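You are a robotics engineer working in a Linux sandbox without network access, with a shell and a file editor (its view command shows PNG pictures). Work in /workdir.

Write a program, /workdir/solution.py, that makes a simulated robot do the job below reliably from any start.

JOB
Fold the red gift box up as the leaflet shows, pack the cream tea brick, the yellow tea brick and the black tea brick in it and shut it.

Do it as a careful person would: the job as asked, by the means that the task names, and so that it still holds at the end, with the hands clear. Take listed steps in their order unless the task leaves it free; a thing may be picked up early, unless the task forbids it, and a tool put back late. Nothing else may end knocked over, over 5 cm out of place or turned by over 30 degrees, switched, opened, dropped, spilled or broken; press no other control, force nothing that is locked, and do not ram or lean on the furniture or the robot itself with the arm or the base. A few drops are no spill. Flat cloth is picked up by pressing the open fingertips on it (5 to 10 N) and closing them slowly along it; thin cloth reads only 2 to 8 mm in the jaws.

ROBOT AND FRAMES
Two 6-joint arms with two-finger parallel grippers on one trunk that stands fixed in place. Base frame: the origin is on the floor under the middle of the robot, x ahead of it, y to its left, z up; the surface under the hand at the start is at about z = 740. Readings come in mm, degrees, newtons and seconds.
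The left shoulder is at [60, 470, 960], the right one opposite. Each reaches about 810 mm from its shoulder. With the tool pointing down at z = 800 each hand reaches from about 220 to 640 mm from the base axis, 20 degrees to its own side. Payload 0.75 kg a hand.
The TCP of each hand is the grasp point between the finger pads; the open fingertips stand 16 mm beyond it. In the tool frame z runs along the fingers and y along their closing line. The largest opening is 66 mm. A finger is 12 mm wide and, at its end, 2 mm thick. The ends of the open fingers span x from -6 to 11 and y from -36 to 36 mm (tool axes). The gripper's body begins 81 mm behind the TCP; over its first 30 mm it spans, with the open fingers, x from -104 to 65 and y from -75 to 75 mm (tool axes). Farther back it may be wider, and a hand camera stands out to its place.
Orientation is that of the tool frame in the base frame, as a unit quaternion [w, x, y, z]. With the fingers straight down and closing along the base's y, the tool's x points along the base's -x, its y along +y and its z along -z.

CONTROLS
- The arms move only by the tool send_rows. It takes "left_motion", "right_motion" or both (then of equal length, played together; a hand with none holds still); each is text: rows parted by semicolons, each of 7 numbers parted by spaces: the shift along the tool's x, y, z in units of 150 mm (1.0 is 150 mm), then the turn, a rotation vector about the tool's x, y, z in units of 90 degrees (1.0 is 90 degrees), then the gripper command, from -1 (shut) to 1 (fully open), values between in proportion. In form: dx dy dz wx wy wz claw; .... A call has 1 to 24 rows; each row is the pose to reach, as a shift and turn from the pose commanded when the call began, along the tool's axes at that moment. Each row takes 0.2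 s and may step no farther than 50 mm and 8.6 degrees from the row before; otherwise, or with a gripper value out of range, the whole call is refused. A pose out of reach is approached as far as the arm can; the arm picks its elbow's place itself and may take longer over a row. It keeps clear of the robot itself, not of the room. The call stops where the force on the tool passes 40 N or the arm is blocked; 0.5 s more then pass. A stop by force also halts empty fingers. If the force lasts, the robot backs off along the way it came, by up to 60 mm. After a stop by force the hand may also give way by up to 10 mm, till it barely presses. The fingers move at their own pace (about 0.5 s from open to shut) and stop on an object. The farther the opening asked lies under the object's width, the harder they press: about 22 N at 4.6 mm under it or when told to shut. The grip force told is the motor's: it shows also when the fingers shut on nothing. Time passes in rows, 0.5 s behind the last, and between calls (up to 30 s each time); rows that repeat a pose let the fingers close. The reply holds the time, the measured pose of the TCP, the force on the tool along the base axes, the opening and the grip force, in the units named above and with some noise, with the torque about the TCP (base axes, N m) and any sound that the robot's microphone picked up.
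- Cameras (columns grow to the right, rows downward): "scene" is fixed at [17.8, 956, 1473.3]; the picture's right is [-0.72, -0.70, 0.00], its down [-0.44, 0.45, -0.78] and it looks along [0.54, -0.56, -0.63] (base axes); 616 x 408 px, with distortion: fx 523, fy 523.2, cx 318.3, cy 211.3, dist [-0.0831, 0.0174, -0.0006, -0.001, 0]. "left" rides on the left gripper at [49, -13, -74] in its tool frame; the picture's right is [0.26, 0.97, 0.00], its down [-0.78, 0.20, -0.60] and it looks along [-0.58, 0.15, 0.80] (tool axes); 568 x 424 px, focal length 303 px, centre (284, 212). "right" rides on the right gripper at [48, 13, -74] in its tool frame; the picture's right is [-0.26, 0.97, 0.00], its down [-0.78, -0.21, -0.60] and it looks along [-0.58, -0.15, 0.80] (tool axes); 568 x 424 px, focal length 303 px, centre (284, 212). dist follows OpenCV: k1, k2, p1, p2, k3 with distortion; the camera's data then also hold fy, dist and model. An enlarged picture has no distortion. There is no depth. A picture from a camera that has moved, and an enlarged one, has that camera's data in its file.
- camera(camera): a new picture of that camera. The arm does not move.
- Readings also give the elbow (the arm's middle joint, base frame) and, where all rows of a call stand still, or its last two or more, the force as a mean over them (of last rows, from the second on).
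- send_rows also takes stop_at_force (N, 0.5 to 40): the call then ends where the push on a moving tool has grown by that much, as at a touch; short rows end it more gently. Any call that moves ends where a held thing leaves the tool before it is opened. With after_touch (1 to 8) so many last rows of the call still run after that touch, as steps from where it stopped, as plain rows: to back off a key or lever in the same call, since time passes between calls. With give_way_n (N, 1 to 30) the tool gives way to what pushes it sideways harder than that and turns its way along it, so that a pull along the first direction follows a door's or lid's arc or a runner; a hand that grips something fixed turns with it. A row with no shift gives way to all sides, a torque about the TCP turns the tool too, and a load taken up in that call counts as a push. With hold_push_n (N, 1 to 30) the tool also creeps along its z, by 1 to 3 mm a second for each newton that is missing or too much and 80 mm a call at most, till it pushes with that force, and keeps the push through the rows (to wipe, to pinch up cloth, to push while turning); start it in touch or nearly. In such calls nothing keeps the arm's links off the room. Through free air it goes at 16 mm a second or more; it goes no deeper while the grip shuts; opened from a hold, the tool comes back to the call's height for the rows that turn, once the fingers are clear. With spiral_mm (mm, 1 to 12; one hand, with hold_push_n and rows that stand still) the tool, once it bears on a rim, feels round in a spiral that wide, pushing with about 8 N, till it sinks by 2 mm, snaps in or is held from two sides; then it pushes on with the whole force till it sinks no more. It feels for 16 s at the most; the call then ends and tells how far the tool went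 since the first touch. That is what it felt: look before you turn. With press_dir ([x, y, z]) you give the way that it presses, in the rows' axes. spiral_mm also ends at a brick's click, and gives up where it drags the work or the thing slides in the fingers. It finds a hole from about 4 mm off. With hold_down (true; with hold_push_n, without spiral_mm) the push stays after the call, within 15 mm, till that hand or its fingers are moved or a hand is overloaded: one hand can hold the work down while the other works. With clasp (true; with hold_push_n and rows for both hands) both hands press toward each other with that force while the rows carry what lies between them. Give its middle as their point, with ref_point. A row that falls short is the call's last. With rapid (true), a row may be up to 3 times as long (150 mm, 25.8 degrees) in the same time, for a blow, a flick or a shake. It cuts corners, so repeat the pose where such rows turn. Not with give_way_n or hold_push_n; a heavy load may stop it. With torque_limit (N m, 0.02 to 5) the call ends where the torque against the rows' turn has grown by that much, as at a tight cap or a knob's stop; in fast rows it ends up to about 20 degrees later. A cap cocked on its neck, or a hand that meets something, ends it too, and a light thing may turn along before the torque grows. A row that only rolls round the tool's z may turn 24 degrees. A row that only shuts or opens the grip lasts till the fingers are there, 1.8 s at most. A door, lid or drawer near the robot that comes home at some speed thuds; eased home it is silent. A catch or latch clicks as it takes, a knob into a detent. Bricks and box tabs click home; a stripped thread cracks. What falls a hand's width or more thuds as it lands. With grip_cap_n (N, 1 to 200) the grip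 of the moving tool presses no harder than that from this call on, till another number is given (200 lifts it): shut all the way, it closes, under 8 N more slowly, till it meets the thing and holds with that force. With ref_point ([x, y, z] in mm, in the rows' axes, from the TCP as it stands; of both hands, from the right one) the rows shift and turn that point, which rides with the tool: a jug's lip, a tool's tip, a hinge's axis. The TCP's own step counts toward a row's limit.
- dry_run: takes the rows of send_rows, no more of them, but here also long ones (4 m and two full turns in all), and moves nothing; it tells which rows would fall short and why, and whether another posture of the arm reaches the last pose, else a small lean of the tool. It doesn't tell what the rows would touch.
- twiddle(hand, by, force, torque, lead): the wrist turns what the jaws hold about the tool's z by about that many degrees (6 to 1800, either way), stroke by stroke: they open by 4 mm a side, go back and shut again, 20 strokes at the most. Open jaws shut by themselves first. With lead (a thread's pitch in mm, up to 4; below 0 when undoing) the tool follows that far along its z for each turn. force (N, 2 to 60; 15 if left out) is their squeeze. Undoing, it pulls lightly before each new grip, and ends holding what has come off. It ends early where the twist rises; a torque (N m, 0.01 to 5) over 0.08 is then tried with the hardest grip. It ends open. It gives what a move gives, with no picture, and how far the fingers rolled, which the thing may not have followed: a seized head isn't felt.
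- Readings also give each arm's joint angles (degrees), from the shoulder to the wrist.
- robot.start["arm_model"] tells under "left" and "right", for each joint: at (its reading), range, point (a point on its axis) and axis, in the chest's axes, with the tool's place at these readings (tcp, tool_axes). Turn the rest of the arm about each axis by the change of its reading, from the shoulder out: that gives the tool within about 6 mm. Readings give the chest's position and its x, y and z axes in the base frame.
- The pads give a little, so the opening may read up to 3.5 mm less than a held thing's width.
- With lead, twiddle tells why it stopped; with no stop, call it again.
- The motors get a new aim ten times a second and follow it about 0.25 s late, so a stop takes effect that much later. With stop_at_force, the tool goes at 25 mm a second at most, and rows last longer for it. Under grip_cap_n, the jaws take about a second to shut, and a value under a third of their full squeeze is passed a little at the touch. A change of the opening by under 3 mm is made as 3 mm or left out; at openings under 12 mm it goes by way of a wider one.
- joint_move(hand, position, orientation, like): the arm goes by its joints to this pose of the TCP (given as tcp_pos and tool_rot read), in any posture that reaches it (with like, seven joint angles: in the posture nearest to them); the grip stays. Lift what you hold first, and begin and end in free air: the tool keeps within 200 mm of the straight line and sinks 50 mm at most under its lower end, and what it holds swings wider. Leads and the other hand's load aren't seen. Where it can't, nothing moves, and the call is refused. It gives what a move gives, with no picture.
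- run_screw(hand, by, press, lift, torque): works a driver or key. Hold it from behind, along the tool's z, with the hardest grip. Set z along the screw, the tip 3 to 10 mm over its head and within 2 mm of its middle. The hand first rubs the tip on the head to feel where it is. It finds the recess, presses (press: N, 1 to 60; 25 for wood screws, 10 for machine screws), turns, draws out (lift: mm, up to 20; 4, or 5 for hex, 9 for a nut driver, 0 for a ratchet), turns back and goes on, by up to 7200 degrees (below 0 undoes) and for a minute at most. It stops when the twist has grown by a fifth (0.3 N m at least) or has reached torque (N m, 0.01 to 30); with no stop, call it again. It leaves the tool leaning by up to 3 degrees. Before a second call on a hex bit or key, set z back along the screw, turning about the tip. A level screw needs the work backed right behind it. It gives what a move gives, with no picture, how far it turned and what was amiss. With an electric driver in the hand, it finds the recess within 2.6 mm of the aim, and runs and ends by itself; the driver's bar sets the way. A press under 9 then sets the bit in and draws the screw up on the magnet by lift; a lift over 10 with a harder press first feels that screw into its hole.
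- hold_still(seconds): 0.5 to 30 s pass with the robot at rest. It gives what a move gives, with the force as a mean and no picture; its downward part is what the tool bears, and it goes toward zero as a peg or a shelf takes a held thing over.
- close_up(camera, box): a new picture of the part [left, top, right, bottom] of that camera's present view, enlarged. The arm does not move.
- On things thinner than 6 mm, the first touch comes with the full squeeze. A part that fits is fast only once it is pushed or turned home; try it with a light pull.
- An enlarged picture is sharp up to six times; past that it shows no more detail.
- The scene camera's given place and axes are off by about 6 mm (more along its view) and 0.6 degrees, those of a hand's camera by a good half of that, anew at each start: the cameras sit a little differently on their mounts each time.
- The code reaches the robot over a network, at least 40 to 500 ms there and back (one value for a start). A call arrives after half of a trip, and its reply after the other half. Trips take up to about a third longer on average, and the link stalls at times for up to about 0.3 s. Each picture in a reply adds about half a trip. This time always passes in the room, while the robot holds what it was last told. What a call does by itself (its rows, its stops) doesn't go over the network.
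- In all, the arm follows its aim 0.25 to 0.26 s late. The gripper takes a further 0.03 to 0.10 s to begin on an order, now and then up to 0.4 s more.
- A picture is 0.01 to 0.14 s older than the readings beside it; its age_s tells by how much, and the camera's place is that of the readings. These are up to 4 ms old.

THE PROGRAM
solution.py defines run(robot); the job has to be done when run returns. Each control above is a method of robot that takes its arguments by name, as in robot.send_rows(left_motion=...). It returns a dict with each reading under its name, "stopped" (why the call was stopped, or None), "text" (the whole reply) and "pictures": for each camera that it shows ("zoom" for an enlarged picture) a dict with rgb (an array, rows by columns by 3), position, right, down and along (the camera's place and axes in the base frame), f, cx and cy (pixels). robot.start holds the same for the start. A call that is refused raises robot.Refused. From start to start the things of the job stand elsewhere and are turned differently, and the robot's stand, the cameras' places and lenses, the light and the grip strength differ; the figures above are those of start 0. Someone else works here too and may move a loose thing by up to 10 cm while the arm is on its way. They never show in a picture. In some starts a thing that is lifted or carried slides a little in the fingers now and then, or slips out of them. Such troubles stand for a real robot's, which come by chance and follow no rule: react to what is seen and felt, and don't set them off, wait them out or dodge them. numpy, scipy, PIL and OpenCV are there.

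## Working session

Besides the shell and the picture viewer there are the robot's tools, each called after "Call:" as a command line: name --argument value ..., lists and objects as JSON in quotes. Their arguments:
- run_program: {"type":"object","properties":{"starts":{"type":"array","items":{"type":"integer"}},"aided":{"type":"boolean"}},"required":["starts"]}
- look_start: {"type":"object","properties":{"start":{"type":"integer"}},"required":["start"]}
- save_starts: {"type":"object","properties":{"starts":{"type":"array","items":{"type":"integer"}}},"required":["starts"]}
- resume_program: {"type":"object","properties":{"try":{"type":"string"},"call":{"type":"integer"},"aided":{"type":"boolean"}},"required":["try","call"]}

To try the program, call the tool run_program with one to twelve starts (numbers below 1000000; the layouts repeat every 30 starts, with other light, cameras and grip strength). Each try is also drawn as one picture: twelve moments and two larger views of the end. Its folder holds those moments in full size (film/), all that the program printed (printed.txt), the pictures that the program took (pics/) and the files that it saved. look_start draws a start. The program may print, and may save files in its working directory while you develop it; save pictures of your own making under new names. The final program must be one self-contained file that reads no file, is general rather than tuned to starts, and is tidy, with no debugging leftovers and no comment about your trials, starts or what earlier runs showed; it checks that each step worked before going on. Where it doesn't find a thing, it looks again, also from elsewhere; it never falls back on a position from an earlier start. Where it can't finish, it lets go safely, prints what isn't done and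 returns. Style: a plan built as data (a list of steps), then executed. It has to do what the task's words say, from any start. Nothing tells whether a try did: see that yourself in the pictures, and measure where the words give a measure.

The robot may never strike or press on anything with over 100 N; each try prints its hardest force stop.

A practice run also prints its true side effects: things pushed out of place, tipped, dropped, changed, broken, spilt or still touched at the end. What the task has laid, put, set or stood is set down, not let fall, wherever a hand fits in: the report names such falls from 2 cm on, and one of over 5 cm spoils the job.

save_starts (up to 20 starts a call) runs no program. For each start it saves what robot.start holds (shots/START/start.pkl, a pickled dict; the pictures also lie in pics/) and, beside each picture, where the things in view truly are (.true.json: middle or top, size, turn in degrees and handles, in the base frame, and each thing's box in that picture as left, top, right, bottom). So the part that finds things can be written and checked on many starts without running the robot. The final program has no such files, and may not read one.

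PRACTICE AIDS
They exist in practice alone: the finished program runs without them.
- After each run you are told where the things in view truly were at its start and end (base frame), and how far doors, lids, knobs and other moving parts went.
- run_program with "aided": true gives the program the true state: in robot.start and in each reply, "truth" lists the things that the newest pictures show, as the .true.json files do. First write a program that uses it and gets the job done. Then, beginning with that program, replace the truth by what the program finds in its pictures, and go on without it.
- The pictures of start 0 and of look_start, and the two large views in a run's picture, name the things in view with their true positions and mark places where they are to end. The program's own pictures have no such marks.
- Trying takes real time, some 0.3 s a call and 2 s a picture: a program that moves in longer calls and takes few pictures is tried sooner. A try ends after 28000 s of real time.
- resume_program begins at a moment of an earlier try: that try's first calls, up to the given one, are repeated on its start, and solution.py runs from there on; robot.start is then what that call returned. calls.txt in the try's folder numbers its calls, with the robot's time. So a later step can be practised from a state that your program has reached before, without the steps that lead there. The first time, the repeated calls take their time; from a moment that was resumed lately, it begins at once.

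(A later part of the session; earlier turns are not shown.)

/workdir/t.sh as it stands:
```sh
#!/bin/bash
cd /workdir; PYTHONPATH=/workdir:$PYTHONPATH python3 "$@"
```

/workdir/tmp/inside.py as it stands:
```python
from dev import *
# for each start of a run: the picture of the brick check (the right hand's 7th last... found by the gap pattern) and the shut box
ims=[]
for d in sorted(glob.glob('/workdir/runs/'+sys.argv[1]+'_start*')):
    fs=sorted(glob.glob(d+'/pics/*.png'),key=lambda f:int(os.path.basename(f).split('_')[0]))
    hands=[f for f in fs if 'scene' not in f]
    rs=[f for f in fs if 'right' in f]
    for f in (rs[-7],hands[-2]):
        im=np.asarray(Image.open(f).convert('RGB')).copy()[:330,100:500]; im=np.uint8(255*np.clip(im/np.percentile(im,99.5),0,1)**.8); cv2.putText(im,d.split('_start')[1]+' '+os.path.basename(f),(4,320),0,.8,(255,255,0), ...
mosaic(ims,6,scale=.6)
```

View /workdir/tmp/inside_135.png

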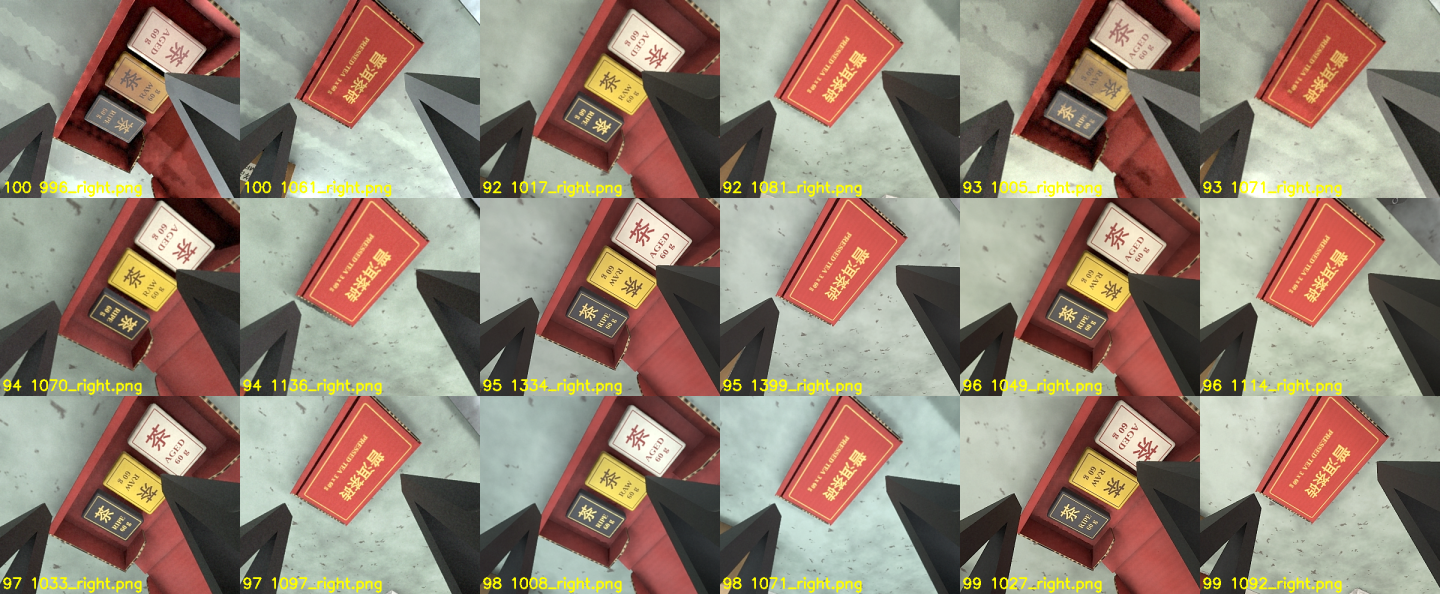

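Call:
run_program --starts '[101,102,135,107,108,113,114,115,148]' --aided false

```text
start 101: the program ran to its end; ended at 1728 s after 1057 calls; force stops 0; side effects: none; picture: runs/136_start101/film.png
truly, at the start (base frame, mm): red gift box middle [417.0, 331.0, 741.0], turned 42.0 degrees; tea brick middle [552.0, -137.0, 749.0], turned -27.0 degrees; red gift box inside top [416.0, 332.0, 743.0], turned 42.0 degrees; tea brick middle [336.0, -166.0, 749.0], turned -5.0 degrees; tea brick middle [421.0, 11.0, 749.0], turned -129.0 degrees; red gift box front wall middle [474.0, 269.0, 741.0], turned to -0.0 degrees (shut 90.0, open 0.0); red gift box back wall middle [361.0, 394.0, 741.0], turned to -0.0 degrees (shut 90.0, open 0.0); red gift box wall top middle [491.0, 249.0, 741.0], turned to -0.0 degrees (shut 90.0, open 0.0); red gift box left side middle [325.0, 248.0, 741.0], turned to 0.0 degrees (shut 90.0, open 0.0); red gift box inner wall middle [508.0, 231.0, 741.0], turned to -0.0 degrees (shut 90.0, open 0.0); red gift box right side middle [509.0, 414.0, 741.0], turned to 0.0 degrees (shut 90.0, open 0.0); red gift box left front ear middle [384.0, 184.0, 741.0], turned to -0.0 degrees (shut 90.0, open 0.0); red gift box left back ear middle [269.0, 310.0, 741.0], turned to 0.0 degrees (shut 90.0, open 0.0); red gift box right front ear middle [568.0, 350.0, 741.0], turned to -0.0 degrees (shut 90.0, open 0.0); red gift box right back ear middle [453.0, 476.0, 741.0], turned to 0.0 degrees (shut 90.0, open 0.0); red gift box lid middle [308.0, 452.0, 741.0], turned to -0.0 degrees (shut 90.0, open 0.0)
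truly, at the end (base frame, mm): red gift box middle [410.0, -79.0, 741.0], turned 2.0 degrees; red gift box wall top middle [412.0, -137.0, 786.0], turned to 94.0 degrees (shut 90.0, open 0.0); red gift box left lid wing middle [313.0, -78.0, 770.0], turned to 92.2 degrees (shut 90.0, open 0.0); red gift box left side middle [309.0, -83.0, 764.0], turned to 90.3 degrees (shut 90.0, open 0.0); red gift box lid flap middle [412.0, -129.0, 768.0], turned to 86.4 degrees (shut 90.0, open 0.0); red gift box front wall middle [413.0, -140.0, 764.0], turned to 89.4 degrees (shut 90.0, open 0.0); red gift box inner wall middle [412.0, -133.0, 764.0], turned to 85.1 degrees (shut 90.0, open 0.0); red gift box lid middle [410.0, -71.0, 786.0], turned to 93.0 degrees (shut 90.0, open 0.0); red gift box back wall middle [407.0, -16.0, 764.0], turned to 87.2 degrees (shut 90.0, open 0.0); red gift box right side middle [511.0, -74.0, 764.0], turned to 90.8 degrees (shut 90.0, open 0.0)
truly, parts that move: red gift box front wall turns from 90 (shut) to 0 (open) degrees: -0 at the start, -0 to 90.6 on the way, 89.4 at the end; red gift box back wall turns from 90 (shut) to 0 (open) degrees: -0 at the start, -3.4 to 90.7 on the way, 87.2 at the end; red gift box wall top turns from 90 (shut) to 0 (open) degrees: -0 at the start, -0 to 98.5 on the way, 94 at the end; red gift box left side turns from 90 (shut) to 0 (open) degrees: 0 at the start, -0.7 to 159.2 on the way, 90.3 at the end; red gift box inner wall turns from 90 (shut) to 0 (open) degrees: -0 at the start, -0 to 110 on the way, 85.1 at the end; red gift box right side turns from 90 (shut) to 0 (open) degrees: 0 at the start, -1.6 to 159.3 on the way, 90.8 at the end; red gift box left front ear turns from 90 (shut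) to 0 (open) degrees: -0 at the start, -71.8 to 136 on the way, 89.6 at the end; red gift box left back ear turns from 90 (shut) to 0 (open) degrees: 0 at the start, -71.7 to 172 on the way, 89.4 at the end
The box is folded, packed and shut.

start 102: the program ran to its end; ended at 1824 s after 1179 calls; force stops 0; side effects: none; picture: runs/136_start102/film.png
truly, at the start (base frame, mm): red gift box middle [406.0, 112.0, 741.0], turned 31.0 degrees; tea brick middle [551.0, -61.0, 749.0], turned 58.0 degrees; red gift box inside top [405.0, 114.0, 743.0], turned 31.0 degrees; tea brick middle [279.0, -153.0, 749.0], turned 10.0 degrees; tea brick middle [368.0, -188.0, 749.0], turned 105.0 degrees; red gift box left front ear middle [343.0, -26.0, 741.0], turned to -0.0 degrees (shut 90.0, open 0.0); red gift box back wall middle [363.0, 185.0, 741.0], turned to -0.0 degrees (shut 90.0, open 0.0); red gift box left back ear middle [257.0, 121.0, 741.0], turned to 0.0 degrees (shut 90.0, open 0.0); red gift box left side middle [299.0, 49.0, 741.0], turned to 0.0 degrees (shut 90.0, open 0.0); red gift box inner wall middle [475.0, -5.0, 741.0], turned to -0.0 degrees (shut 90.0, open 0.0); red gift box lid middle [323.0, 253.0, 741.0], turned to -0.0 degrees (shut 90.0, open 0.0); red gift box left lid wing middle [224.0, 197.0, 741.0], turned to 0.0 degrees (shut 90.0, open 0.0); red gift box wall top middle [462.0, 17.0, 741.0], turned to -0.0 degrees (shut 90.0, open 0.0); red gift box front wall middle [449.0, 39.0, 741.0], turned to -0.0 degrees (shut 90.0, open 0.0); red gift box lid flap middle [285.0, 317.0, 741.0], turned to 0.0 degrees (shut 90.0, open 0.0); red gift box right back ear middle [470.0, 247.0, 741.0], turned to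 0.0 degrees (shut 90.0, open 0.0)
truly, at the end (base frame, mm): red gift box middle [400.0, -69.0, 741.0], turned 2.0 degrees; red gift box wall top middle [401.0, -127.0, 787.0], turned to 87.5 degrees (shut 90.0, open 0.0); red gift box left lid wing middle [303.0, -67.0, 770.0], turned to 91.6 degrees (shut 90.0, open 0.0); red gift box left side middle [298.0, -72.0, 764.0], turned to 90.2 degrees (shut 90.0, open 0.0); red gift box lid flap middle [401.0, -119.0, 768.0], turned to 86.5 degrees (shut 90.0, open 0.0); red gift box front wall middle [401.0, -131.0, 764.0], turned to 89.3 degrees (shut 90.0, open 0.0); red gift box inner wall middle [401.0, -124.0, 765.0], turned to 91.6 degrees (shut 90.0, open 0.0); red gift box lid middle [399.0, -62.0, 786.0], turned to 93.0 degrees (shut 90.0, open 0.0); red gift box back wall middle [398.0, -6.0, 764.0], turned to 87.2 degrees (shut 90.0, open 0.0); red gift box right side middle [500.0, -66.0, 764.0], turned to 91.7 degrees (shut 90.0, open 0.0); leaflet middle [700.0, 476.0, 873.0], turned -91.0 degrees
truly, parts that move: red gift box left front ear turns from 90 (shut) to 0 (open) degrees: -0 at the start, -70.6 to 136 on the way, 89.6 at the end; red gift box back wall turns from 90 (shut) to 0 (open) degrees: -0 at the start, -4.6 to 91 on the way, 87.2 at the end; red gift box left back ear turns from 90 (shut) to 0 (open) degrees: 0 at the start, -70.6 to 172 on the way, 89.4 at the end; red gift box left side turns from 90 (shut) to 0 (open) degrees: 0 at the start, -1 to 158.9 on the way, 90.2 at the end; red gift box inner wall turns from 90 (shut) to 0 (open) degrees: -0 at the start, -0 to 109.5 on the way, 91.6 at the end; red gift box lid turns from 90 (shut) to 0 (open) degrees: -0 at the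 start, -0 to 93 on the way, 93 at the end; red gift box left lid wing turns from 90 (shut) to 0 (open) degrees: 0 at the start, 0 to 172 on the way, 91.6 at the end; red gift box wall top turns from 90 (shut) to 0 (open) degrees: -0 at the start, -0 to 98.7 on the way, 87.5 at the end
start the lid: the check shows it not done
The box is folded, packed and shut.

start 135: the program ran to its end; ended at 1827 s after 1004 calls; force stops 0; side effects: none; picture: runs/136_start135/film.png
truly, at the start (base frame, mm): red gift box middle [490.0, 232.0, 741.0], turned 3.0 degrees; tea brick middle [452.0, -171.0, 749.0], turned 63.0 degrees; red gift box inside top [490.0, 233.0, 743.0], turned 3.0 degrees; tea brick middle [274.0, 18.0, 749.0], turned -127.0 degrees; tea brick middle [379.0, -55.0, 749.0], turned 67.0 degrees; red gift box back wall middle [486.0, 316.0, 741.0], turned to -0.0 degrees (shut 90.0, open 0.0); red gift box left back ear middle [362.0, 309.0, 741.0], turned to 0.0 degrees (shut 90.0, open 0.0); red gift box lid middle [482.0, 395.0, 741.0], turned to -0.0 degrees (shut 90.0, open 0.0); red gift box left side middle [366.0, 226.0, 741.0], turned to 0.0 degrees (shut 90.0, open 0.0); red gift box left lid wing middle [369.0, 392.0, 741.0], turned to 0.0 degrees (shut 90.0, open 0.0); red gift box front wall middle [494.0, 147.0, 741.0], turned to -0.0 degrees (shut 90.0, open 0.0); red gift box lid flap middle [479.0, 469.0, 741.0], turned to 0.0 degrees (shut 90.0, open 0.0); red gift box right back ear middle [610.0, 321.0, 741.0], turned to 0.0 degrees (shut 90.0, open 0.0); red gift box left front ear middle [370.0, 139.0, 741.0], turned to -0.0 degrees (shut 90.0, open 0.0); red gift box right lid wing middle [595.0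, 403.0, 741.0], turned to 0.0 degrees (shut 90.0, open 0.0); red gift box right side middle [614.0, 237.0, 741.0], turned to 0.0 degrees (shut 90.0, open 0.0)
truly, at the end (base frame, mm): red gift box middle [400.0, -78.0, 741.0], turned 1.0 degrees; red gift box wall top middle [401.0, -136.0, 787.0], turned to 85.1 degrees (shut 90.0, open 0.0); red gift box left lid wing middle [304.0, -75.0, 770.0], turned to 93.2 degrees (shut 90.0, open 0.0); red gift box left side middle [299.0, -79.0, 764.0], turned to 90.2 degrees (shut 90.0, open 0.0); red gift box lid flap middle [401.0, -128.0, 768.0], turned to 86.7 degrees (shut 90.0, open 0.0); red gift box front wall middle [401.0, -139.0, 764.0], turned to 89.4 degrees (shut 90.0, open 0.0); red gift box inner wall middle [401.0, -132.0, 765.0], turned to 94.0 degrees (shut 90.0, open 0.0); red gift box lid middle [400.0, -70.0, 786.0], turned to 92.8 degrees (shut 90.0, open 0.0); red gift box back wall middle [399.0, -15.0, 764.0], turned to 87.2 degrees (shut 90.0, open 0.0); red gift box right side middle [501.0, -76.0, 764.0], turned to 91.2 degrees (shut 90.0, open 0.0)
truly, parts that move: red gift box back wall turns from 90 (shut) to 0 (open) degrees: -0 at the start, -1.1 to 90.8 on the way, 87.2 at the end; red gift box left back ear turns from 90 (shut) to 0 (open) degrees: 0 at the start, -70.8 to 172 on the way, 89.4 at the end; red gift box lid turns from 90 (shut) to 0 (open) degrees: -0 at the start, -0 to 92.8 on the way, 92.8 at the end; red gift box left side turns from 90 (shut) to 0 (open) degrees: 0 at the start, -1.2 to 159.1 on the way, 90.2 at the end; red gift box left lid wing turns from 90 (shut) to 0 (open) degrees: 0 at the start, 0 to 172 on the way, 93.2 at the end; red gift box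 front wall turns from 90 (shut) to 0 (open) degrees: -0 at the start, -0 to 90.6 on the way, 89.4 at the end; red gift box lid flap turns from 90 (shut) to 0 (open) degrees: 0 at the start, 0 to 111.2 on the way, 86.7 at the end; red gift box right back ear turns from 90 (shut) to 0 (open) degrees: 0 at the start, -68.2 to 172 on the way, 89.4 at the end
The box is folded, packed and shut.

start 107: the program ran to its end; ended at 1924 s after 1015 calls; force stops 0; side effects: none; picture: runs/136_start107/film.png
truly, at the start (base frame, mm): red gift box middle [406.0, 301.0, 741.0], turned -121.0 degrees; tea brick middle [254.0, -66.0, 749.0], turned -157.0 degrees; red gift box inside top [407.0, 300.0, 743.0], turned -121.0 degrees; tea brick middle [465.0, -62.0, 749.0], turned 56.0 degrees; tea brick middle [318.0, 75.0, 749.0], turned 172.0 degrees; red gift box right back ear middle [413.0, 152.0, 741.0], turned to 0.0 degrees (shut 90.0, open 0.0); red gift box right lid wing middle [489.0, 118.0, 741.0], turned to 0.0 degrees (shut 90.0, open 0.0); red gift box right side middle [341.0, 195.0, 741.0], turned to 0.0 degrees (shut 90.0, open 0.0); red gift box left side middle [470.0, 407.0, 741.0], turned to 0.0 degrees (shut 90.0, open 0.0); red gift box front wall middle [334.0, 345.0, 741.0], turned to -0.0 degrees (shut 90.0, open 0.0); red gift box left front ear middle [396.0, 452.0, 741.0], turned to -0.0 degrees (shut 90.0, open 0.0); red gift box wall top middle [312.0, 358.0, 741.0], turned to -0.0 degrees (shut 90.0, open 0.0); red gift box inner wall middle [290.0, 372.0, 741.0], turned to -0.0 degrees (shut 90.0, open 0.0); red gift box back wall middle [478.0, 257.0, 741.0], turned to -0.0 degrees (shut 90.0, open 0.0);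 red gift box left back ear middle [542.0, 364.0, 741.0], turned to 0.0 degrees (shut 90.0, open 0.0); red gift box right front ear middle [267.0, 240.0, 741.0], turned to -0.0 degrees (shut 90.0, open 0.0)
truly, at the end (base frame, mm): red gift box middle [402.0, -73.0, 741.0], turned 2.0 degrees; red gift box wall top middle [405.0, -132.0, 787.0], turned to 86.5 degrees (shut 90.0, open 0.0); red gift box left lid wing middle [306.0, -73.0, 770.0], turned to 93.5 degrees (shut 90.0, open 0.0); red gift box left side middle [301.0, -77.0, 764.0], turned to 90.1 degrees (shut 90.0, open 0.0); red gift box lid flap middle [404.0, -123.0, 768.0], turned to 86.7 degrees (shut 90.0, open 0.0); red gift box front wall middle [405.0, -135.0, 764.0], turned to 89.3 degrees (shut 90.0, open 0.0); red gift box inner wall middle [405.0, -128.0, 765.0], turned to 92.6 degrees (shut 90.0, open 0.0); red gift box lid middle [402.0, -66.0, 786.0], turned to 92.8 degrees (shut 90.0, open 0.0); red gift box back wall middle [400.0, -10.0, 764.0], turned to 87.2 degrees (shut 90.0, open 0.0); red gift box right side middle [504.0, -69.0, 764.0], turned to 90.0 degrees (shut 90.0, open 0.0); lid core middle [305.0, -530.0, 758.0], turned -84.0 degrees
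truly, parts that move: red gift box right back ear turns from 90 (shut) to 0 (open) degrees: 0 at the start, -60.4 to 172 on the way, 89.4 at the end; red gift box right lid wing turns from 90 (shut) to 0 (open) degrees: 0 at the start, 0 to 172 on the way, 93.6 at the end; red gift box right side turns from 90 (shut) to 0 (open) degrees: 0 at the start, -1.9 to 156.4 on the way, 90 at the end; red gift box left side turns from 90 (shut) to 0 (open) degrees: 0 at the start, -0.7 to 159.7 on the way, 90.1 at the end; red gift box front wall turns from 90 (shut) to 0 (open) degrees: -0 at the start, -0 to 90.6 on the way, 89.3 at the end; red gift box left front ear turns from 90 (shut) to 0 (open) degrees: -0 at the start, -74.1 to 135.4 on the way, 89.6 at the end; red gift box wall top turns from 90 (shut) to 0 (open) degrees: -0 at the start, -0 to 98.8 on the way, 86.5 at the end; red gift box inner wall turns from 90 (shut) to 0 (open) degrees: -0 at the start, -0 to 108.8 on the way, 92.6 at the end
The box is folded, packed and shut.

start 108: the program ran to its end; ended at 1883 s after 1049 calls; force stops 0; side effects: none; picture: runs/136_start108/film.png
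truly, at the start (base frame, mm): red gift box middle [377.0, 296.0, 741.0], turned 20.0 degrees; tea brick middle [469.0, -107.0, 749.0], turned 18.0 degrees; red gift box inside top [377.0, 298.0, 743.0], turned 20.0 degrees; tea brick middle [377.0, -173.0, 749.0], turned -177.0 degrees; tea brick middle [291.0, -1.0, 749.0], turned -151.0 degrees; red gift box back wall middle [348.0, 375.0, 741.0], turned to -0.0 degrees (shut 90.0, open 0.0); red gift box front wall middle [406.0, 217.0, 741.0], turned to -0.0 degrees (shut 90.0, open 0.0); red gift box wall top middle [415.0, 193.0, 741.0], turned to -0.0 degrees (shut 90.0, open 0.0); red gift box left side middle [261.0, 253.0, 741.0], turned to 0.0 degrees (shut 90.0, open 0.0); red gift box right side middle [494.0, 339.0, 741.0], turned to 0.0 degrees (shut 90.0, open 0.0); red gift box inner wall middle [424.0, 169.0, 741.0], turned to -0.0 degrees (shut 90.0, open 0.0); red gift box left back ear middle [232.0, 332.0, 741.0], turned to 0.0 degrees (shut 90.0, open 0.0); red gift box right back ear middle [465.0, 417.0, 741.0], turned to 0.0 degrees (shut 90.0, open 0.0); red gift box left front ear middle [291.0, 172.0, 741.0], turned to -0.0 degrees (shut 90.0, open 0.0); red gift box right front ear middle [524.0, 257.0, 741.0], turned to -0.0 degrees (shut 90.0, open 0.0); red gift box lid middle [321.0, 449.0, 741.0], turned to -0.0 degrees (shut 90.0, open 0.0)
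truly, at the end (base frame, mm): red gift box middle [398.0, -72.0, 741.0], turned 1.0 degrees; red gift box wall top middle [399.0, -130.0, 787.0], turned to 88.5 degrees (shut 90.0, open 0.0); red gift box left lid wing middle [302.0, -68.0, 770.0], turned to 93.0 degrees (shut 90.0, open 0.0); red gift box left side middle [297.0, -73.0, 764.0], turned to 90.6 degrees (shut 90.0, open 0.0); red gift box lid flap middle [399.0, -122.0, 768.0], turned to 86.5 degrees (shut 90.0, open 0.0); red gift box front wall middle [399.0, -134.0, 764.0], turned to 89.3 degrees (shut 90.0, open 0.0); red gift box inner wall middle [399.0, -126.0, 765.0], turned to 90.6 degrees (shut 90.0, open 0.0); red gift box lid middle [398.0, -65.0, 786.0], turned to 93.0 degrees (shut 90.0, open 0.0); red gift box back wall middle [398.0, -9.0, 764.0], turned to 87.2 degrees (shut 90.0, open 0.0); red gift box right side middle [499.0, -71.0, 764.0], turned to 91.1 degrees (shut 90.0, open 0.0)
truly, parts that move: red gift box back wall turns from 90 (shut) to 0 (open) degrees: -0 at the start, -1.7 to 90.7 on the way, 87.2 at the end; red gift box front wall turns from 90 (shut) to 0 (open) degrees: -0 at the start, -0 to 90.8 on the way, 89.3 at the end; red gift box wall top turns from 90 (shut) to 0 (open) degrees: -0 at the start, -0 to 98.8 on the way, 88.5 at the end; red gift box left side turns from 90 (shut) to 0 (open) degrees: 0 at the start, -2.1 to 159.2 on the way, 90.6 at the end; red gift box right side turns from 90 (shut) to 0 (open) degrees: 0 at the start, -0.2 to 159.2 on the way, 91.1 at the end; red gift box inner wall turns from 90 (shut) to 0 (open) degrees: -0 at the start, -0 to 110 on the way, 90.6 at the end; red gift box left back ear turns from 90 (shut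) to 0 (open) degrees: 0 at the start, -72.3 to 172 on the way, 89.4 at the end; red gift box right back ear turns from 90 (shut) to 0 (open) degrees: 0 at the start, -72.9 to 172 on the way, 89.4 at the end
The box is folded, packed and shut.

start 113: the program ran to its end; ended at 1636 s after 1008 calls; force stops 0; side effects: none; picture: runs/136_start113/film.png
truly, at the start (base frame, mm): red gift box middle [358.0, 207.0, 741.0], turned -119.0 degrees; tea brick middle [258.0, -114.0, 749.0], turned 5.0 degrees; red gift box inside top [360.0, 206.0, 743.0], turned -119.0 degrees; tea brick middle [436.0, -95.0, 749.0], turned -9.0 degrees; tea brick middle [349.0, -39.0, 749.0], turned 77.0 degrees; red gift box left side middle [418.0, 316.0, 741.0], turned to 0.0 degrees (shut 90.0, open 0.0); red gift box left front ear middle [342.0, 358.0, 741.0], turned to -0.0 degrees (shut 90.0, open 0.0); red gift box left back ear middle [491.0, 276.0, 741.0], turned to 0.0 degrees (shut 90.0, open 0.0); red gift box front wall middle [285.0, 248.0, 741.0], turned to -0.0 degrees (shut 90.0, open 0.0); red gift box back wall middle [432.0, 167.0, 741.0], turned to -0.0 degrees (shut 90.0, open 0.0); red gift box wall top middle [262.0, 260.0, 741.0], turned to -0.0 degrees (shut 90.0, open 0.0); red gift box inner wall middle [240.0, 272.0, 741.0], turned to -0.0 degrees (shut 90.0, open 0.0); red gift box left lid wing middle [559.0, 227.0, 741.0], turned to 0.0 degrees (shut 90.0, open 0.0); red gift box lid middle [502.0, 129.0, 741.0], turned to -0.0 degrees (shut 90.0, open 0.0); red gift box right side middle [299.0, 98.0, 741.0], turned to 0.0 degrees (shut 90.0, open 0.0); red gift box right front ear middle [223.0, 140.0, 741.0], turned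 to -0.0 degrees (shut 90.0, open 0.0)
truly, at the end (base frame, mm): red gift box middle [398.0, -76.0, 741.0], turned 2.0 degrees; red gift box wall top middle [401.0, -134.0, 787.0], turned to 88.0 degrees (shut 90.0, open 0.0); red gift box left lid wing middle [302.0, -75.0, 770.0], turned to 92.4 degrees (shut 90.0, open 0.0); red gift box left side middle [297.0, -80.0, 764.0], turned to 90.5 degrees (shut 90.0, open 0.0); red gift box lid flap middle [400.0, -126.0, 768.0], turned to 86.4 degrees (shut 90.0, open 0.0); red gift box front wall middle [401.0, -138.0, 764.0], turned to 89.3 degrees (shut 90.0, open 0.0); red gift box inner wall middle [400.0, -130.0, 765.0], turned to 91.1 degrees (shut 90.0, open 0.0); red gift box lid middle [398.0, -69.0, 786.0], turned to 93.1 degrees (shut 90.0, open 0.0); red gift box back wall middle [396.0, -13.0, 764.0], turned to 87.2 degrees (shut 90.0, open 0.0); red gift box right side middle [499.0, -72.0, 764.0], turned to 91.4 degrees (shut 90.0, open 0.0); leaflet middle [673.0, 514.0, 873.0], turned -77.0 degrees
truly, parts that move: red gift box left side turns from 90 (shut) to 0 (open) degrees: 0 at the start, -0.4 to 158.4 on the way, 90.5 at the end; red gift box left front ear turns from 90 (shut) to 0 (open) degrees: -0 at the start, -69 to 135.7 on the way, 89.6 at the end; red gift box left back ear turns from 90 (shut) to 0 (open) degrees: 0 at the start, -69 to 172 on the way, 89.4 at the end; red gift box front wall turns from 90 (shut) to 0 (open) degrees: -0 at the start, -0 to 90.6 on the way, 89.3 at the end; red gift box back wall turns from 90 (shut) to 0 (open) degrees: -0 at the start, -1.2 to 91 on the way, 87.2 at the end; red gift box wall top turns from 90 (shut) to 0 (open) degrees: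 -0 at the start, -0 to 98.4 on the way, 88 at the end; red gift box inner wall turns from 90 (shut) to 0 (open) degrees: -0 at the start, -0 to 111.2 on the way, 91.1 at the end; red gift box left lid wing turns from 90 (shut) to 0 (open) degrees: 0 at the start, 0 to 172 on the way, 92.4 at the end
The box is folded, packed and shut.

start 114: the program ran to its end; ended at 1739 s after 1063 calls; force stops 0; side effects: none; picture: runs/136_start114/film.png
truly, at the start (base frame, mm): red gift box middle [286.0, 60.0, 741.0], turned 11.0 degrees; tea brick middle [237.0, -207.0, 749.0], turned 102.0 degrees; red gift box inside top [285.0, 62.0, 743.0], turned 11.0 degrees; tea brick middle [277.0, -349.0, 749.0], turned -170.0 degrees; tea brick middle [522.0, -161.0, 749.0], turned 47.0 degrees; red gift box right side middle [407.0, 84.0, 741.0], turned to 0.0 degrees (shut 90.0, open 0.0); red gift box right front ear middle [424.0, -1.0, 741.0], turned to -0.0 degrees (shut 90.0, open 0.0); red gift box front wall middle [302.0, -22.0, 741.0], turned to -0.0 degrees (shut 90.0, open 0.0); red gift box right back ear middle [391.0, 166.0, 741.0], turned to 0.0 degrees (shut 90.0, open 0.0); red gift box wall top middle [307.0, -48.0, 741.0], turned to -0.0 degrees (shut 90.0, open 0.0); red gift box back wall middle [269.0, 143.0, 741.0], turned to -0.0 degrees (shut 90.0, open 0.0); red gift box inner wall middle [312.0, -73.0, 741.0], turned to -0.0 degrees (shut 90.0, open 0.0); red gift box right lid wing middle [365.0, 245.0, 741.0], turned to 0.0 degrees (shut 90.0, open 0.0); red gift box lid middle [254.0, 221.0, 741.0], turned to -0.0 degrees (shut 90.0, open 0.0); red gift box left side middle [164.0, 36.0, 741.0], turned to 0.0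 degrees (shut 90.0, open 0.0); red gift box left front ear middle [181.0, -49.0, 741.0], turned to -0.0 degrees (shut 90.0, open 0.0)
truly, at the end (base frame, mm): red gift box middle [409.0, -78.0, 741.0], turned 1.0 degrees; red gift box inside top [409.0, -77.0, 743.0], turned 1.0 degrees; red gift box wall top middle [410.0, -137.0, 787.0], turned to 89.5 degrees (shut 90.0, open 0.0); red gift box left lid wing middle [312.0, -76.0, 770.0], turned to 90.4 degrees (shut 90.0, open 0.0); red gift box left side middle [307.0, -80.0, 764.0], turned to 89.6 degrees (shut 90.0, open 0.0); red gift box lid flap middle [410.0, -129.0, 768.0], turned to 86.5 degrees (shut 90.0, open 0.0); red gift box front wall middle [410.0, -140.0, 764.0], turned to 89.3 degrees (shut 90.0, open 0.0); red gift box inner wall middle [410.0, -133.0, 764.0], turned to 89.6 degrees (shut 90.0, open 0.0); red gift box lid middle [408.0, -71.0, 786.0], turned to 93.0 degrees (shut 90.0, open 0.0); leaflet middle [636.0, 344.0, 873.0], turned -79.0 degrees; red gift box back wall middle [407.0, -16.0, 764.0], turned to 87.2 degrees (shut 90.0, open 0.0); red gift box right side middle [510.0, -76.0, 764.0], turned to 90.2 degrees (shut 90.0, open 0.0)
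truly, parts that move: red gift box right side turns from 90 (shut) to 0 (open) degrees: 0 at the start, -0.5 to 156.6 on the way, 90.2 at the end; red gift box right front ear turns from 90 (shut) to 0 (open) degrees: -0 at the start, -63.2 to 136 on the way, 89.6 at the end; red gift box front wall turns from 90 (shut) to 0 (open) degrees: -0 at the start, -0 to 90.9 on the way, 89.3 at the end; red gift box right back ear turns from 90 (shut) to 0 (open) degrees: 0 at the start, -63.1 to 172 on the way, 89.4 at the end; red gift box wall top turns from 90 (shut) to 0 (open) degrees: -0 at the start, -0 to 98.8 on the way, 89.5 at the end; red gift box back wall turns from 90 (shut) to 0 (open) degrees: -0 at the start, -1.2 to 90.7 on the way, 87.2 at the end; red gift box inner wall turns from 90 (shut) to 0 (open) degrees: -0 at the start, -0 to 108.7 on the way, 89.6 at the end; red gift box right lid wing turns from 90 (shut) to 0 (open) degrees: 0 at the start, 0 to 172 on the way, 92.8 at the end
The box is folded, packed and shut.

start 115: the program ran to its end; ended at 1705 s after 1028 calls; force stops 0; side effects: none; picture: runs/136_start115/film.png
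truly, at the start (base frame, mm): red gift box middle [328.0, 130.0, 741.0], turned -111.0 degrees; tea brick middle [369.0, -88.0, 749.0], turned 145.0 degrees; red gift box inside top [330.0, 130.0, 743.0], turned -111.0 degrees; tea brick middle [454.0, -206.0, 749.0], turned -6.0 degrees; tea brick middle [579.0, -27.0, 749.0], turned 153.0 degrees; red gift box left side middle [373.0, 246.0, 741.0], turned to 0.0 degrees (shut 90.0, open 0.0); red gift box left back ear middle [451.0, 215.0, 741.0], turned to 0.0 degrees (shut 90.0, open 0.0); red gift box back wall middle [407.0, 100.0, 741.0], turned to -0.0 degrees (shut 90.0, open 0.0); red gift box front wall middle [249.0, 161.0, 741.0], turned to -0.0 degrees (shut 90.0, open 0.0); red gift box left front ear middle [292.0, 277.0, 741.0], turned to -0.0 degrees (shut 90.0, open 0.0); red gift box left lid wing middle [524.0, 176.0, 741.0], turned to 0.0 degrees (shut 90.0, open 0.0); red gift box lid middle [480.0, 71.0, 741.0], turned to -0.0 degrees (shut 90.0, open 0.0); red gift box wall top middle [225.0, 170.0, 741.0], turned to -0.0 degrees (shut 90.0, open 0.0); red gift box right back ear middle [361.0, -16.0, 741.0], turned to 0.0 degrees (shut 90.0, open 0.0); red gift box inner wall middle [202.0, 179.0, 741.0], turned to -0.0 degrees (shut 90.0, open 0.0); red gift box right side middle [283.0, 14.0, 741.0], turned to 0.0 degrees (shut 90.0, open 0.0)
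truly, at the end (base frame, mm): red gift box middle [396.0, -70.0, 741.0], turned 1.0 degrees; red gift box wall top middle [398.0, -128.0, 787.0], turned to 89.7 degrees (shut 90.0, open 0.0); red gift box left lid wing middle [299.0, -67.0, 770.0], turned to 88.4 degrees (shut 90.0, open 0.0); red gift box left side middle [295.0, -72.0, 764.0], turned to 89.9 degrees (shut 90.0, open 0.0); red gift box lid flap middle [397.0, -120.0, 768.0], turned to 86.5 degrees (shut 90.0, open 0.0); red gift box front wall middle [398.0, -131.0, 764.0], turned to 89.3 degrees (shut 90.0, open 0.0); red gift box inner wall middle [398.0, -124.0, 764.0], turned to 89.4 degrees (shut 90.0, open 0.0); red gift box lid middle [396.0, -62.0, 786.0], turned to 92.9 degrees (shut 90.0, open 0.0); red gift box back wall middle [395.0, -7.0, 764.0], turned to 87.2 degrees (shut 90.0, open 0.0); red gift box right side middle [497.0, -67.0, 764.0], turned to 91.6 degrees (shut 90.0, open 0.0); leaflet middle [736.0, 532.0, 873.0], turned -89.0 degrees
truly, parts that move: red gift box left side turns from 90 (shut) to 0 (open) degrees: 0 at the start, -2.1 to 160 on the way, 89.9 at the end; red gift box left back ear turns from 90 (shut) to 0 (open) degrees: 0 at the start, -74.6 to 172 on the way, 89.4 at the end; red gift box back wall turns from 90 (shut) to 0 (open) degrees: -0 at the start, -2.1 to 90.6 on the way, 87.2 at the end; red gift box front wall turns from 90 (shut) to 0 (open) degrees: -0 at the start, -0 to 90.6 on the way, 89.3 at the end; red gift box left front ear turns from 90 (shut) to 0 (open) degrees: -0 at the start, -74.7 to 136.1 on the way, 89.6 at the end; red gift box left lid wing turns from 90 (shut) to 0 (open) degrees: 0 at the start, 0 to 172 on the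 way, 88.4 at the end; red gift box lid turns from 90 (shut) to 0 (open) degrees: -0 at the start, -0 to 92.9 on the way, 92.9 at the end; red gift box wall top turns from 90 (shut) to 0 (open) degrees: -0 at the start, -0 to 97.8 on the way, 89.7 at the end
pack the yellow brick: the right hand does not hold what it should (opening 0 mm)
The box is folded, packed and shut.

start 148: the program ran to its end; ended at 1836 s after 1038 calls; force stops 0; side effects: none; picture: runs/136_start148/film.png
truly, at the start (base frame, mm): red gift box middle [270.0, 237.0, 741.0], turned 33.0 degrees; tea brick middle [400.0, -55.0, 749.0], turned -90.0 degrees; red gift box inside top [269.0, 238.0, 743.0], turned 33.0 degrees; tea brick middle [227.0, -18.0, 749.0], turned -88.0 degrees; tea brick middle [318.0, -238.0, 749.0], turned 137.0 degrees; red gift box right side middle [375.0, 304.0, 741.0], turned to 0.0 degrees (shut 90.0, open 0.0); red gift box right back ear middle [329.0, 374.0, 741.0], turned to 0.0 degrees (shut 90.0, open 0.0); red gift box right front ear middle [422.0, 231.0, 741.0], turned to -0.0 degrees (shut 90.0, open 0.0); red gift box back wall middle [225.0, 308.0, 741.0], turned to -0.0 degrees (shut 90.0, open 0.0); red gift box front wall middle [316.0, 166.0, 741.0], turned to -0.0 degrees (shut 90.0, open 0.0); red gift box right lid wing middle [276.0, 438.0, 741.0], turned to 0.0 degrees (shut 90.0, open 0.0); red gift box wall top middle [330.0, 144.0, 741.0], turned to -0.0 degrees (shut 90.0, open 0.0); red gift box inner wall middle [344.0, 123.0, 741.0], turned to -0.0 degrees (shut 90.0, open 0.0); red gift box lid middle [182.0, 374.0, 741.0], turned to -0.0 degrees (shut 90.0, open 0.0); red gift box left side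 middle [166.0, 170.0, 741.0], turned to 0.0 degrees (shut 90.0, open 0.0); red gift box left front ear middle [213.0, 97.0, 741.0], turned to -0.0 degrees (shut 90.0, open 0.0)
truly, at the end (base frame, mm): red gift box middle [404.0, -68.0, 741.0], turned 0.0 degrees; red gift box inside top [404.0, -67.0, 743.0], turned 0.0 degrees; red gift box wall top middle [405.0, -127.0, 787.0], turned to 87.1 degrees (shut 90.0, open 0.0); red gift box left lid wing middle [307.0, -64.0, 770.0], turned to 89.4 degrees (shut 90.0, open 0.0); red gift box left side middle [303.0, -69.0, 764.0], turned to 89.9 degrees (shut 90.0, open 0.0); red gift box lid flap middle [405.0, -119.0, 768.0], turned to 86.5 degrees (shut 90.0, open 0.0); red gift box front wall middle [405.0, -130.0, 764.0], turned to 89.3 degrees (shut 90.0, open 0.0); red gift box inner wall middle [405.0, -123.0, 765.0], turned to 92.0 degrees (shut 90.0, open 0.0); red gift box lid middle [404.0, -61.0, 786.0], turned to 93.0 degrees (shut 90.0, open 0.0); leaflet middle [606.0, 491.0, 873.0], turned -88.0 degrees; red gift box back wall middle [404.0, -6.0, 764.0], turned to 87.2 degrees (shut 90.0, open 0.0); red gift box right side middle [506.0, -68.0, 764.0], turned to 90.8 degrees (shut 90.0, open 0.0)
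truly, parts that move: red gift box right side turns from 90 (shut) to 0 (open) degrees: 0 at the start, -2.2 to 158.2 on the way, 90.8 at the end; red gift box right back ear turns from 90 (shut) to 0 (open) degrees: 0 at the start, -69.5 to 172 on the way, 89.4 at the end; red gift box right front ear turns from 90 (shut) to 0 (open) degrees: -0 at the start, -69.5 to 135.9 on the way, 89.6 at the end; red gift box back wall turns from 90 (shut) to 0 (open) degrees: -0 at the start, -2.8 to 91 on the way, 87.2 at the end; red gift box front wall turns from 90 (shut) to 0 (open) degrees: -0 at the start, -0 to 90.6 on the way, 89.3 at the end; red gift box right lid wing turns from 90 (shut) to 0 (open) degrees: 0 at the start, 0 to 172 on the way, 89.6 at the end; red gift box wall top turns from 90 (shut) to 0 (open) degrees: -0 at the start, -0 to 98.7 on the way, 87.1 at the end; red gift box inner wall turns from 90 (shut) to 0 (open) degrees: -0 at the start, -0 to 110.1 on the way, 92 at the end
The box is folded, packed and shut.
```

```bash
cd /workdir && ./t.sh tmp/inside.py 136 && cp tmp/a.png tmp/inside_136.png && cmp solution.py snap/134/solution.py && echo same; for d in runs/134_start* runs/135_start* runs/136_start*; do n=$(grep -v "The box is folded" $d/printed.txt); [ -n "$n" ] && { echo "== $d"; echo "$n"; }; done; echo; grep -il "thud" runs/13[456]_start*/*.txt
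```

```text
same
== runs/134_start74
lay the second brick aside: the right hand does not hold what it should (opening 0 mm)
fold the left wing up: the check shows it not done
== runs/134_start76
fold the right wing up: the check shows it not done
== runs/134_start82
lay the second brick aside: the right hand does not hold what it should (opening 0 mm)
fold the left wing up: the check shows it not done
== runs/134_start89
calibrate the arms at the work place: the left hand does not hold what it should (opening 12 mm)
fold the left wing up: the check shows it not done
== runs/135_start95
fold the left wing up: the check shows it not done
fold the left wing up: the check shows it not done
fold the left wing up: the check shows it not done
fold the left wing up: the check shows it not done
fold the right wing up: the check shows it not done
fold the right wing up: the check shows it not done
== runs/135_start97
lay the first brick aside: the right hand does not hold what it should (opening 0 mm)
fold the left wing up: the check shows it not done
== runs/135_start98
start the left side: the left hand does not hold what it should (opening 18 mm)
== runs/136_start102
start the lid: the check shows it not done
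== runs/136_start115
pack the yellow brick: the right hand does not hold what it should (opening 0 mm)
```

View /workdir/tmp/inside_136.png

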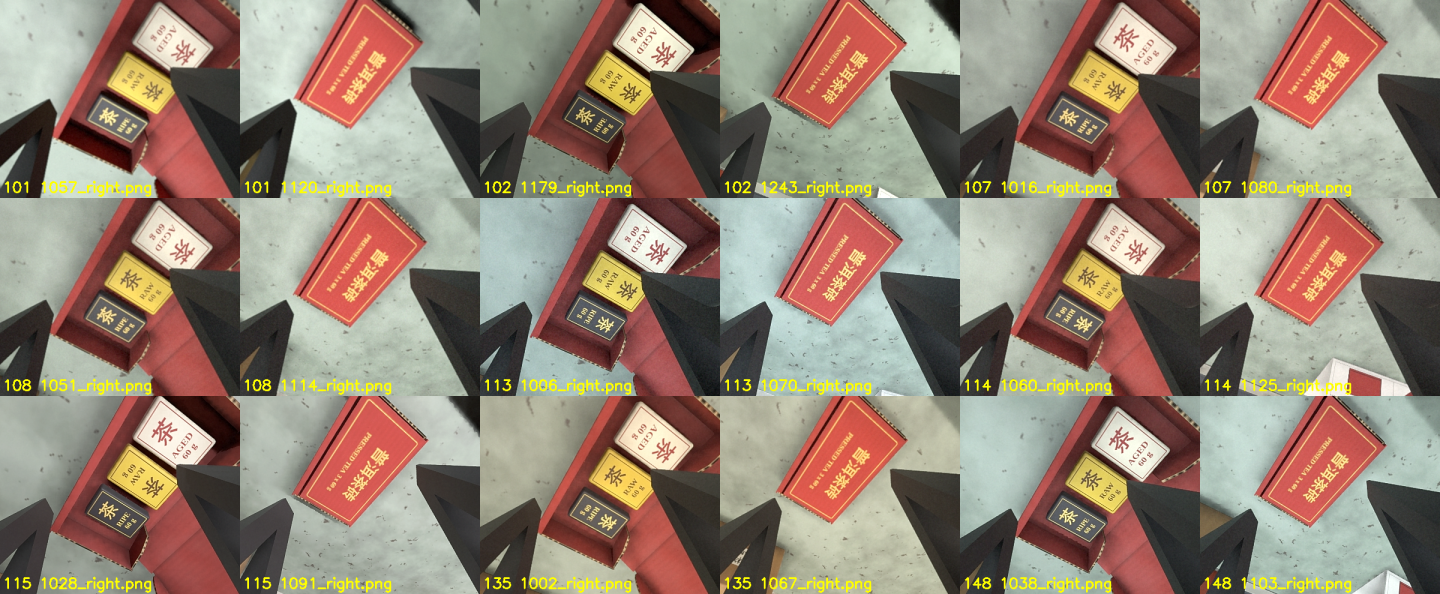

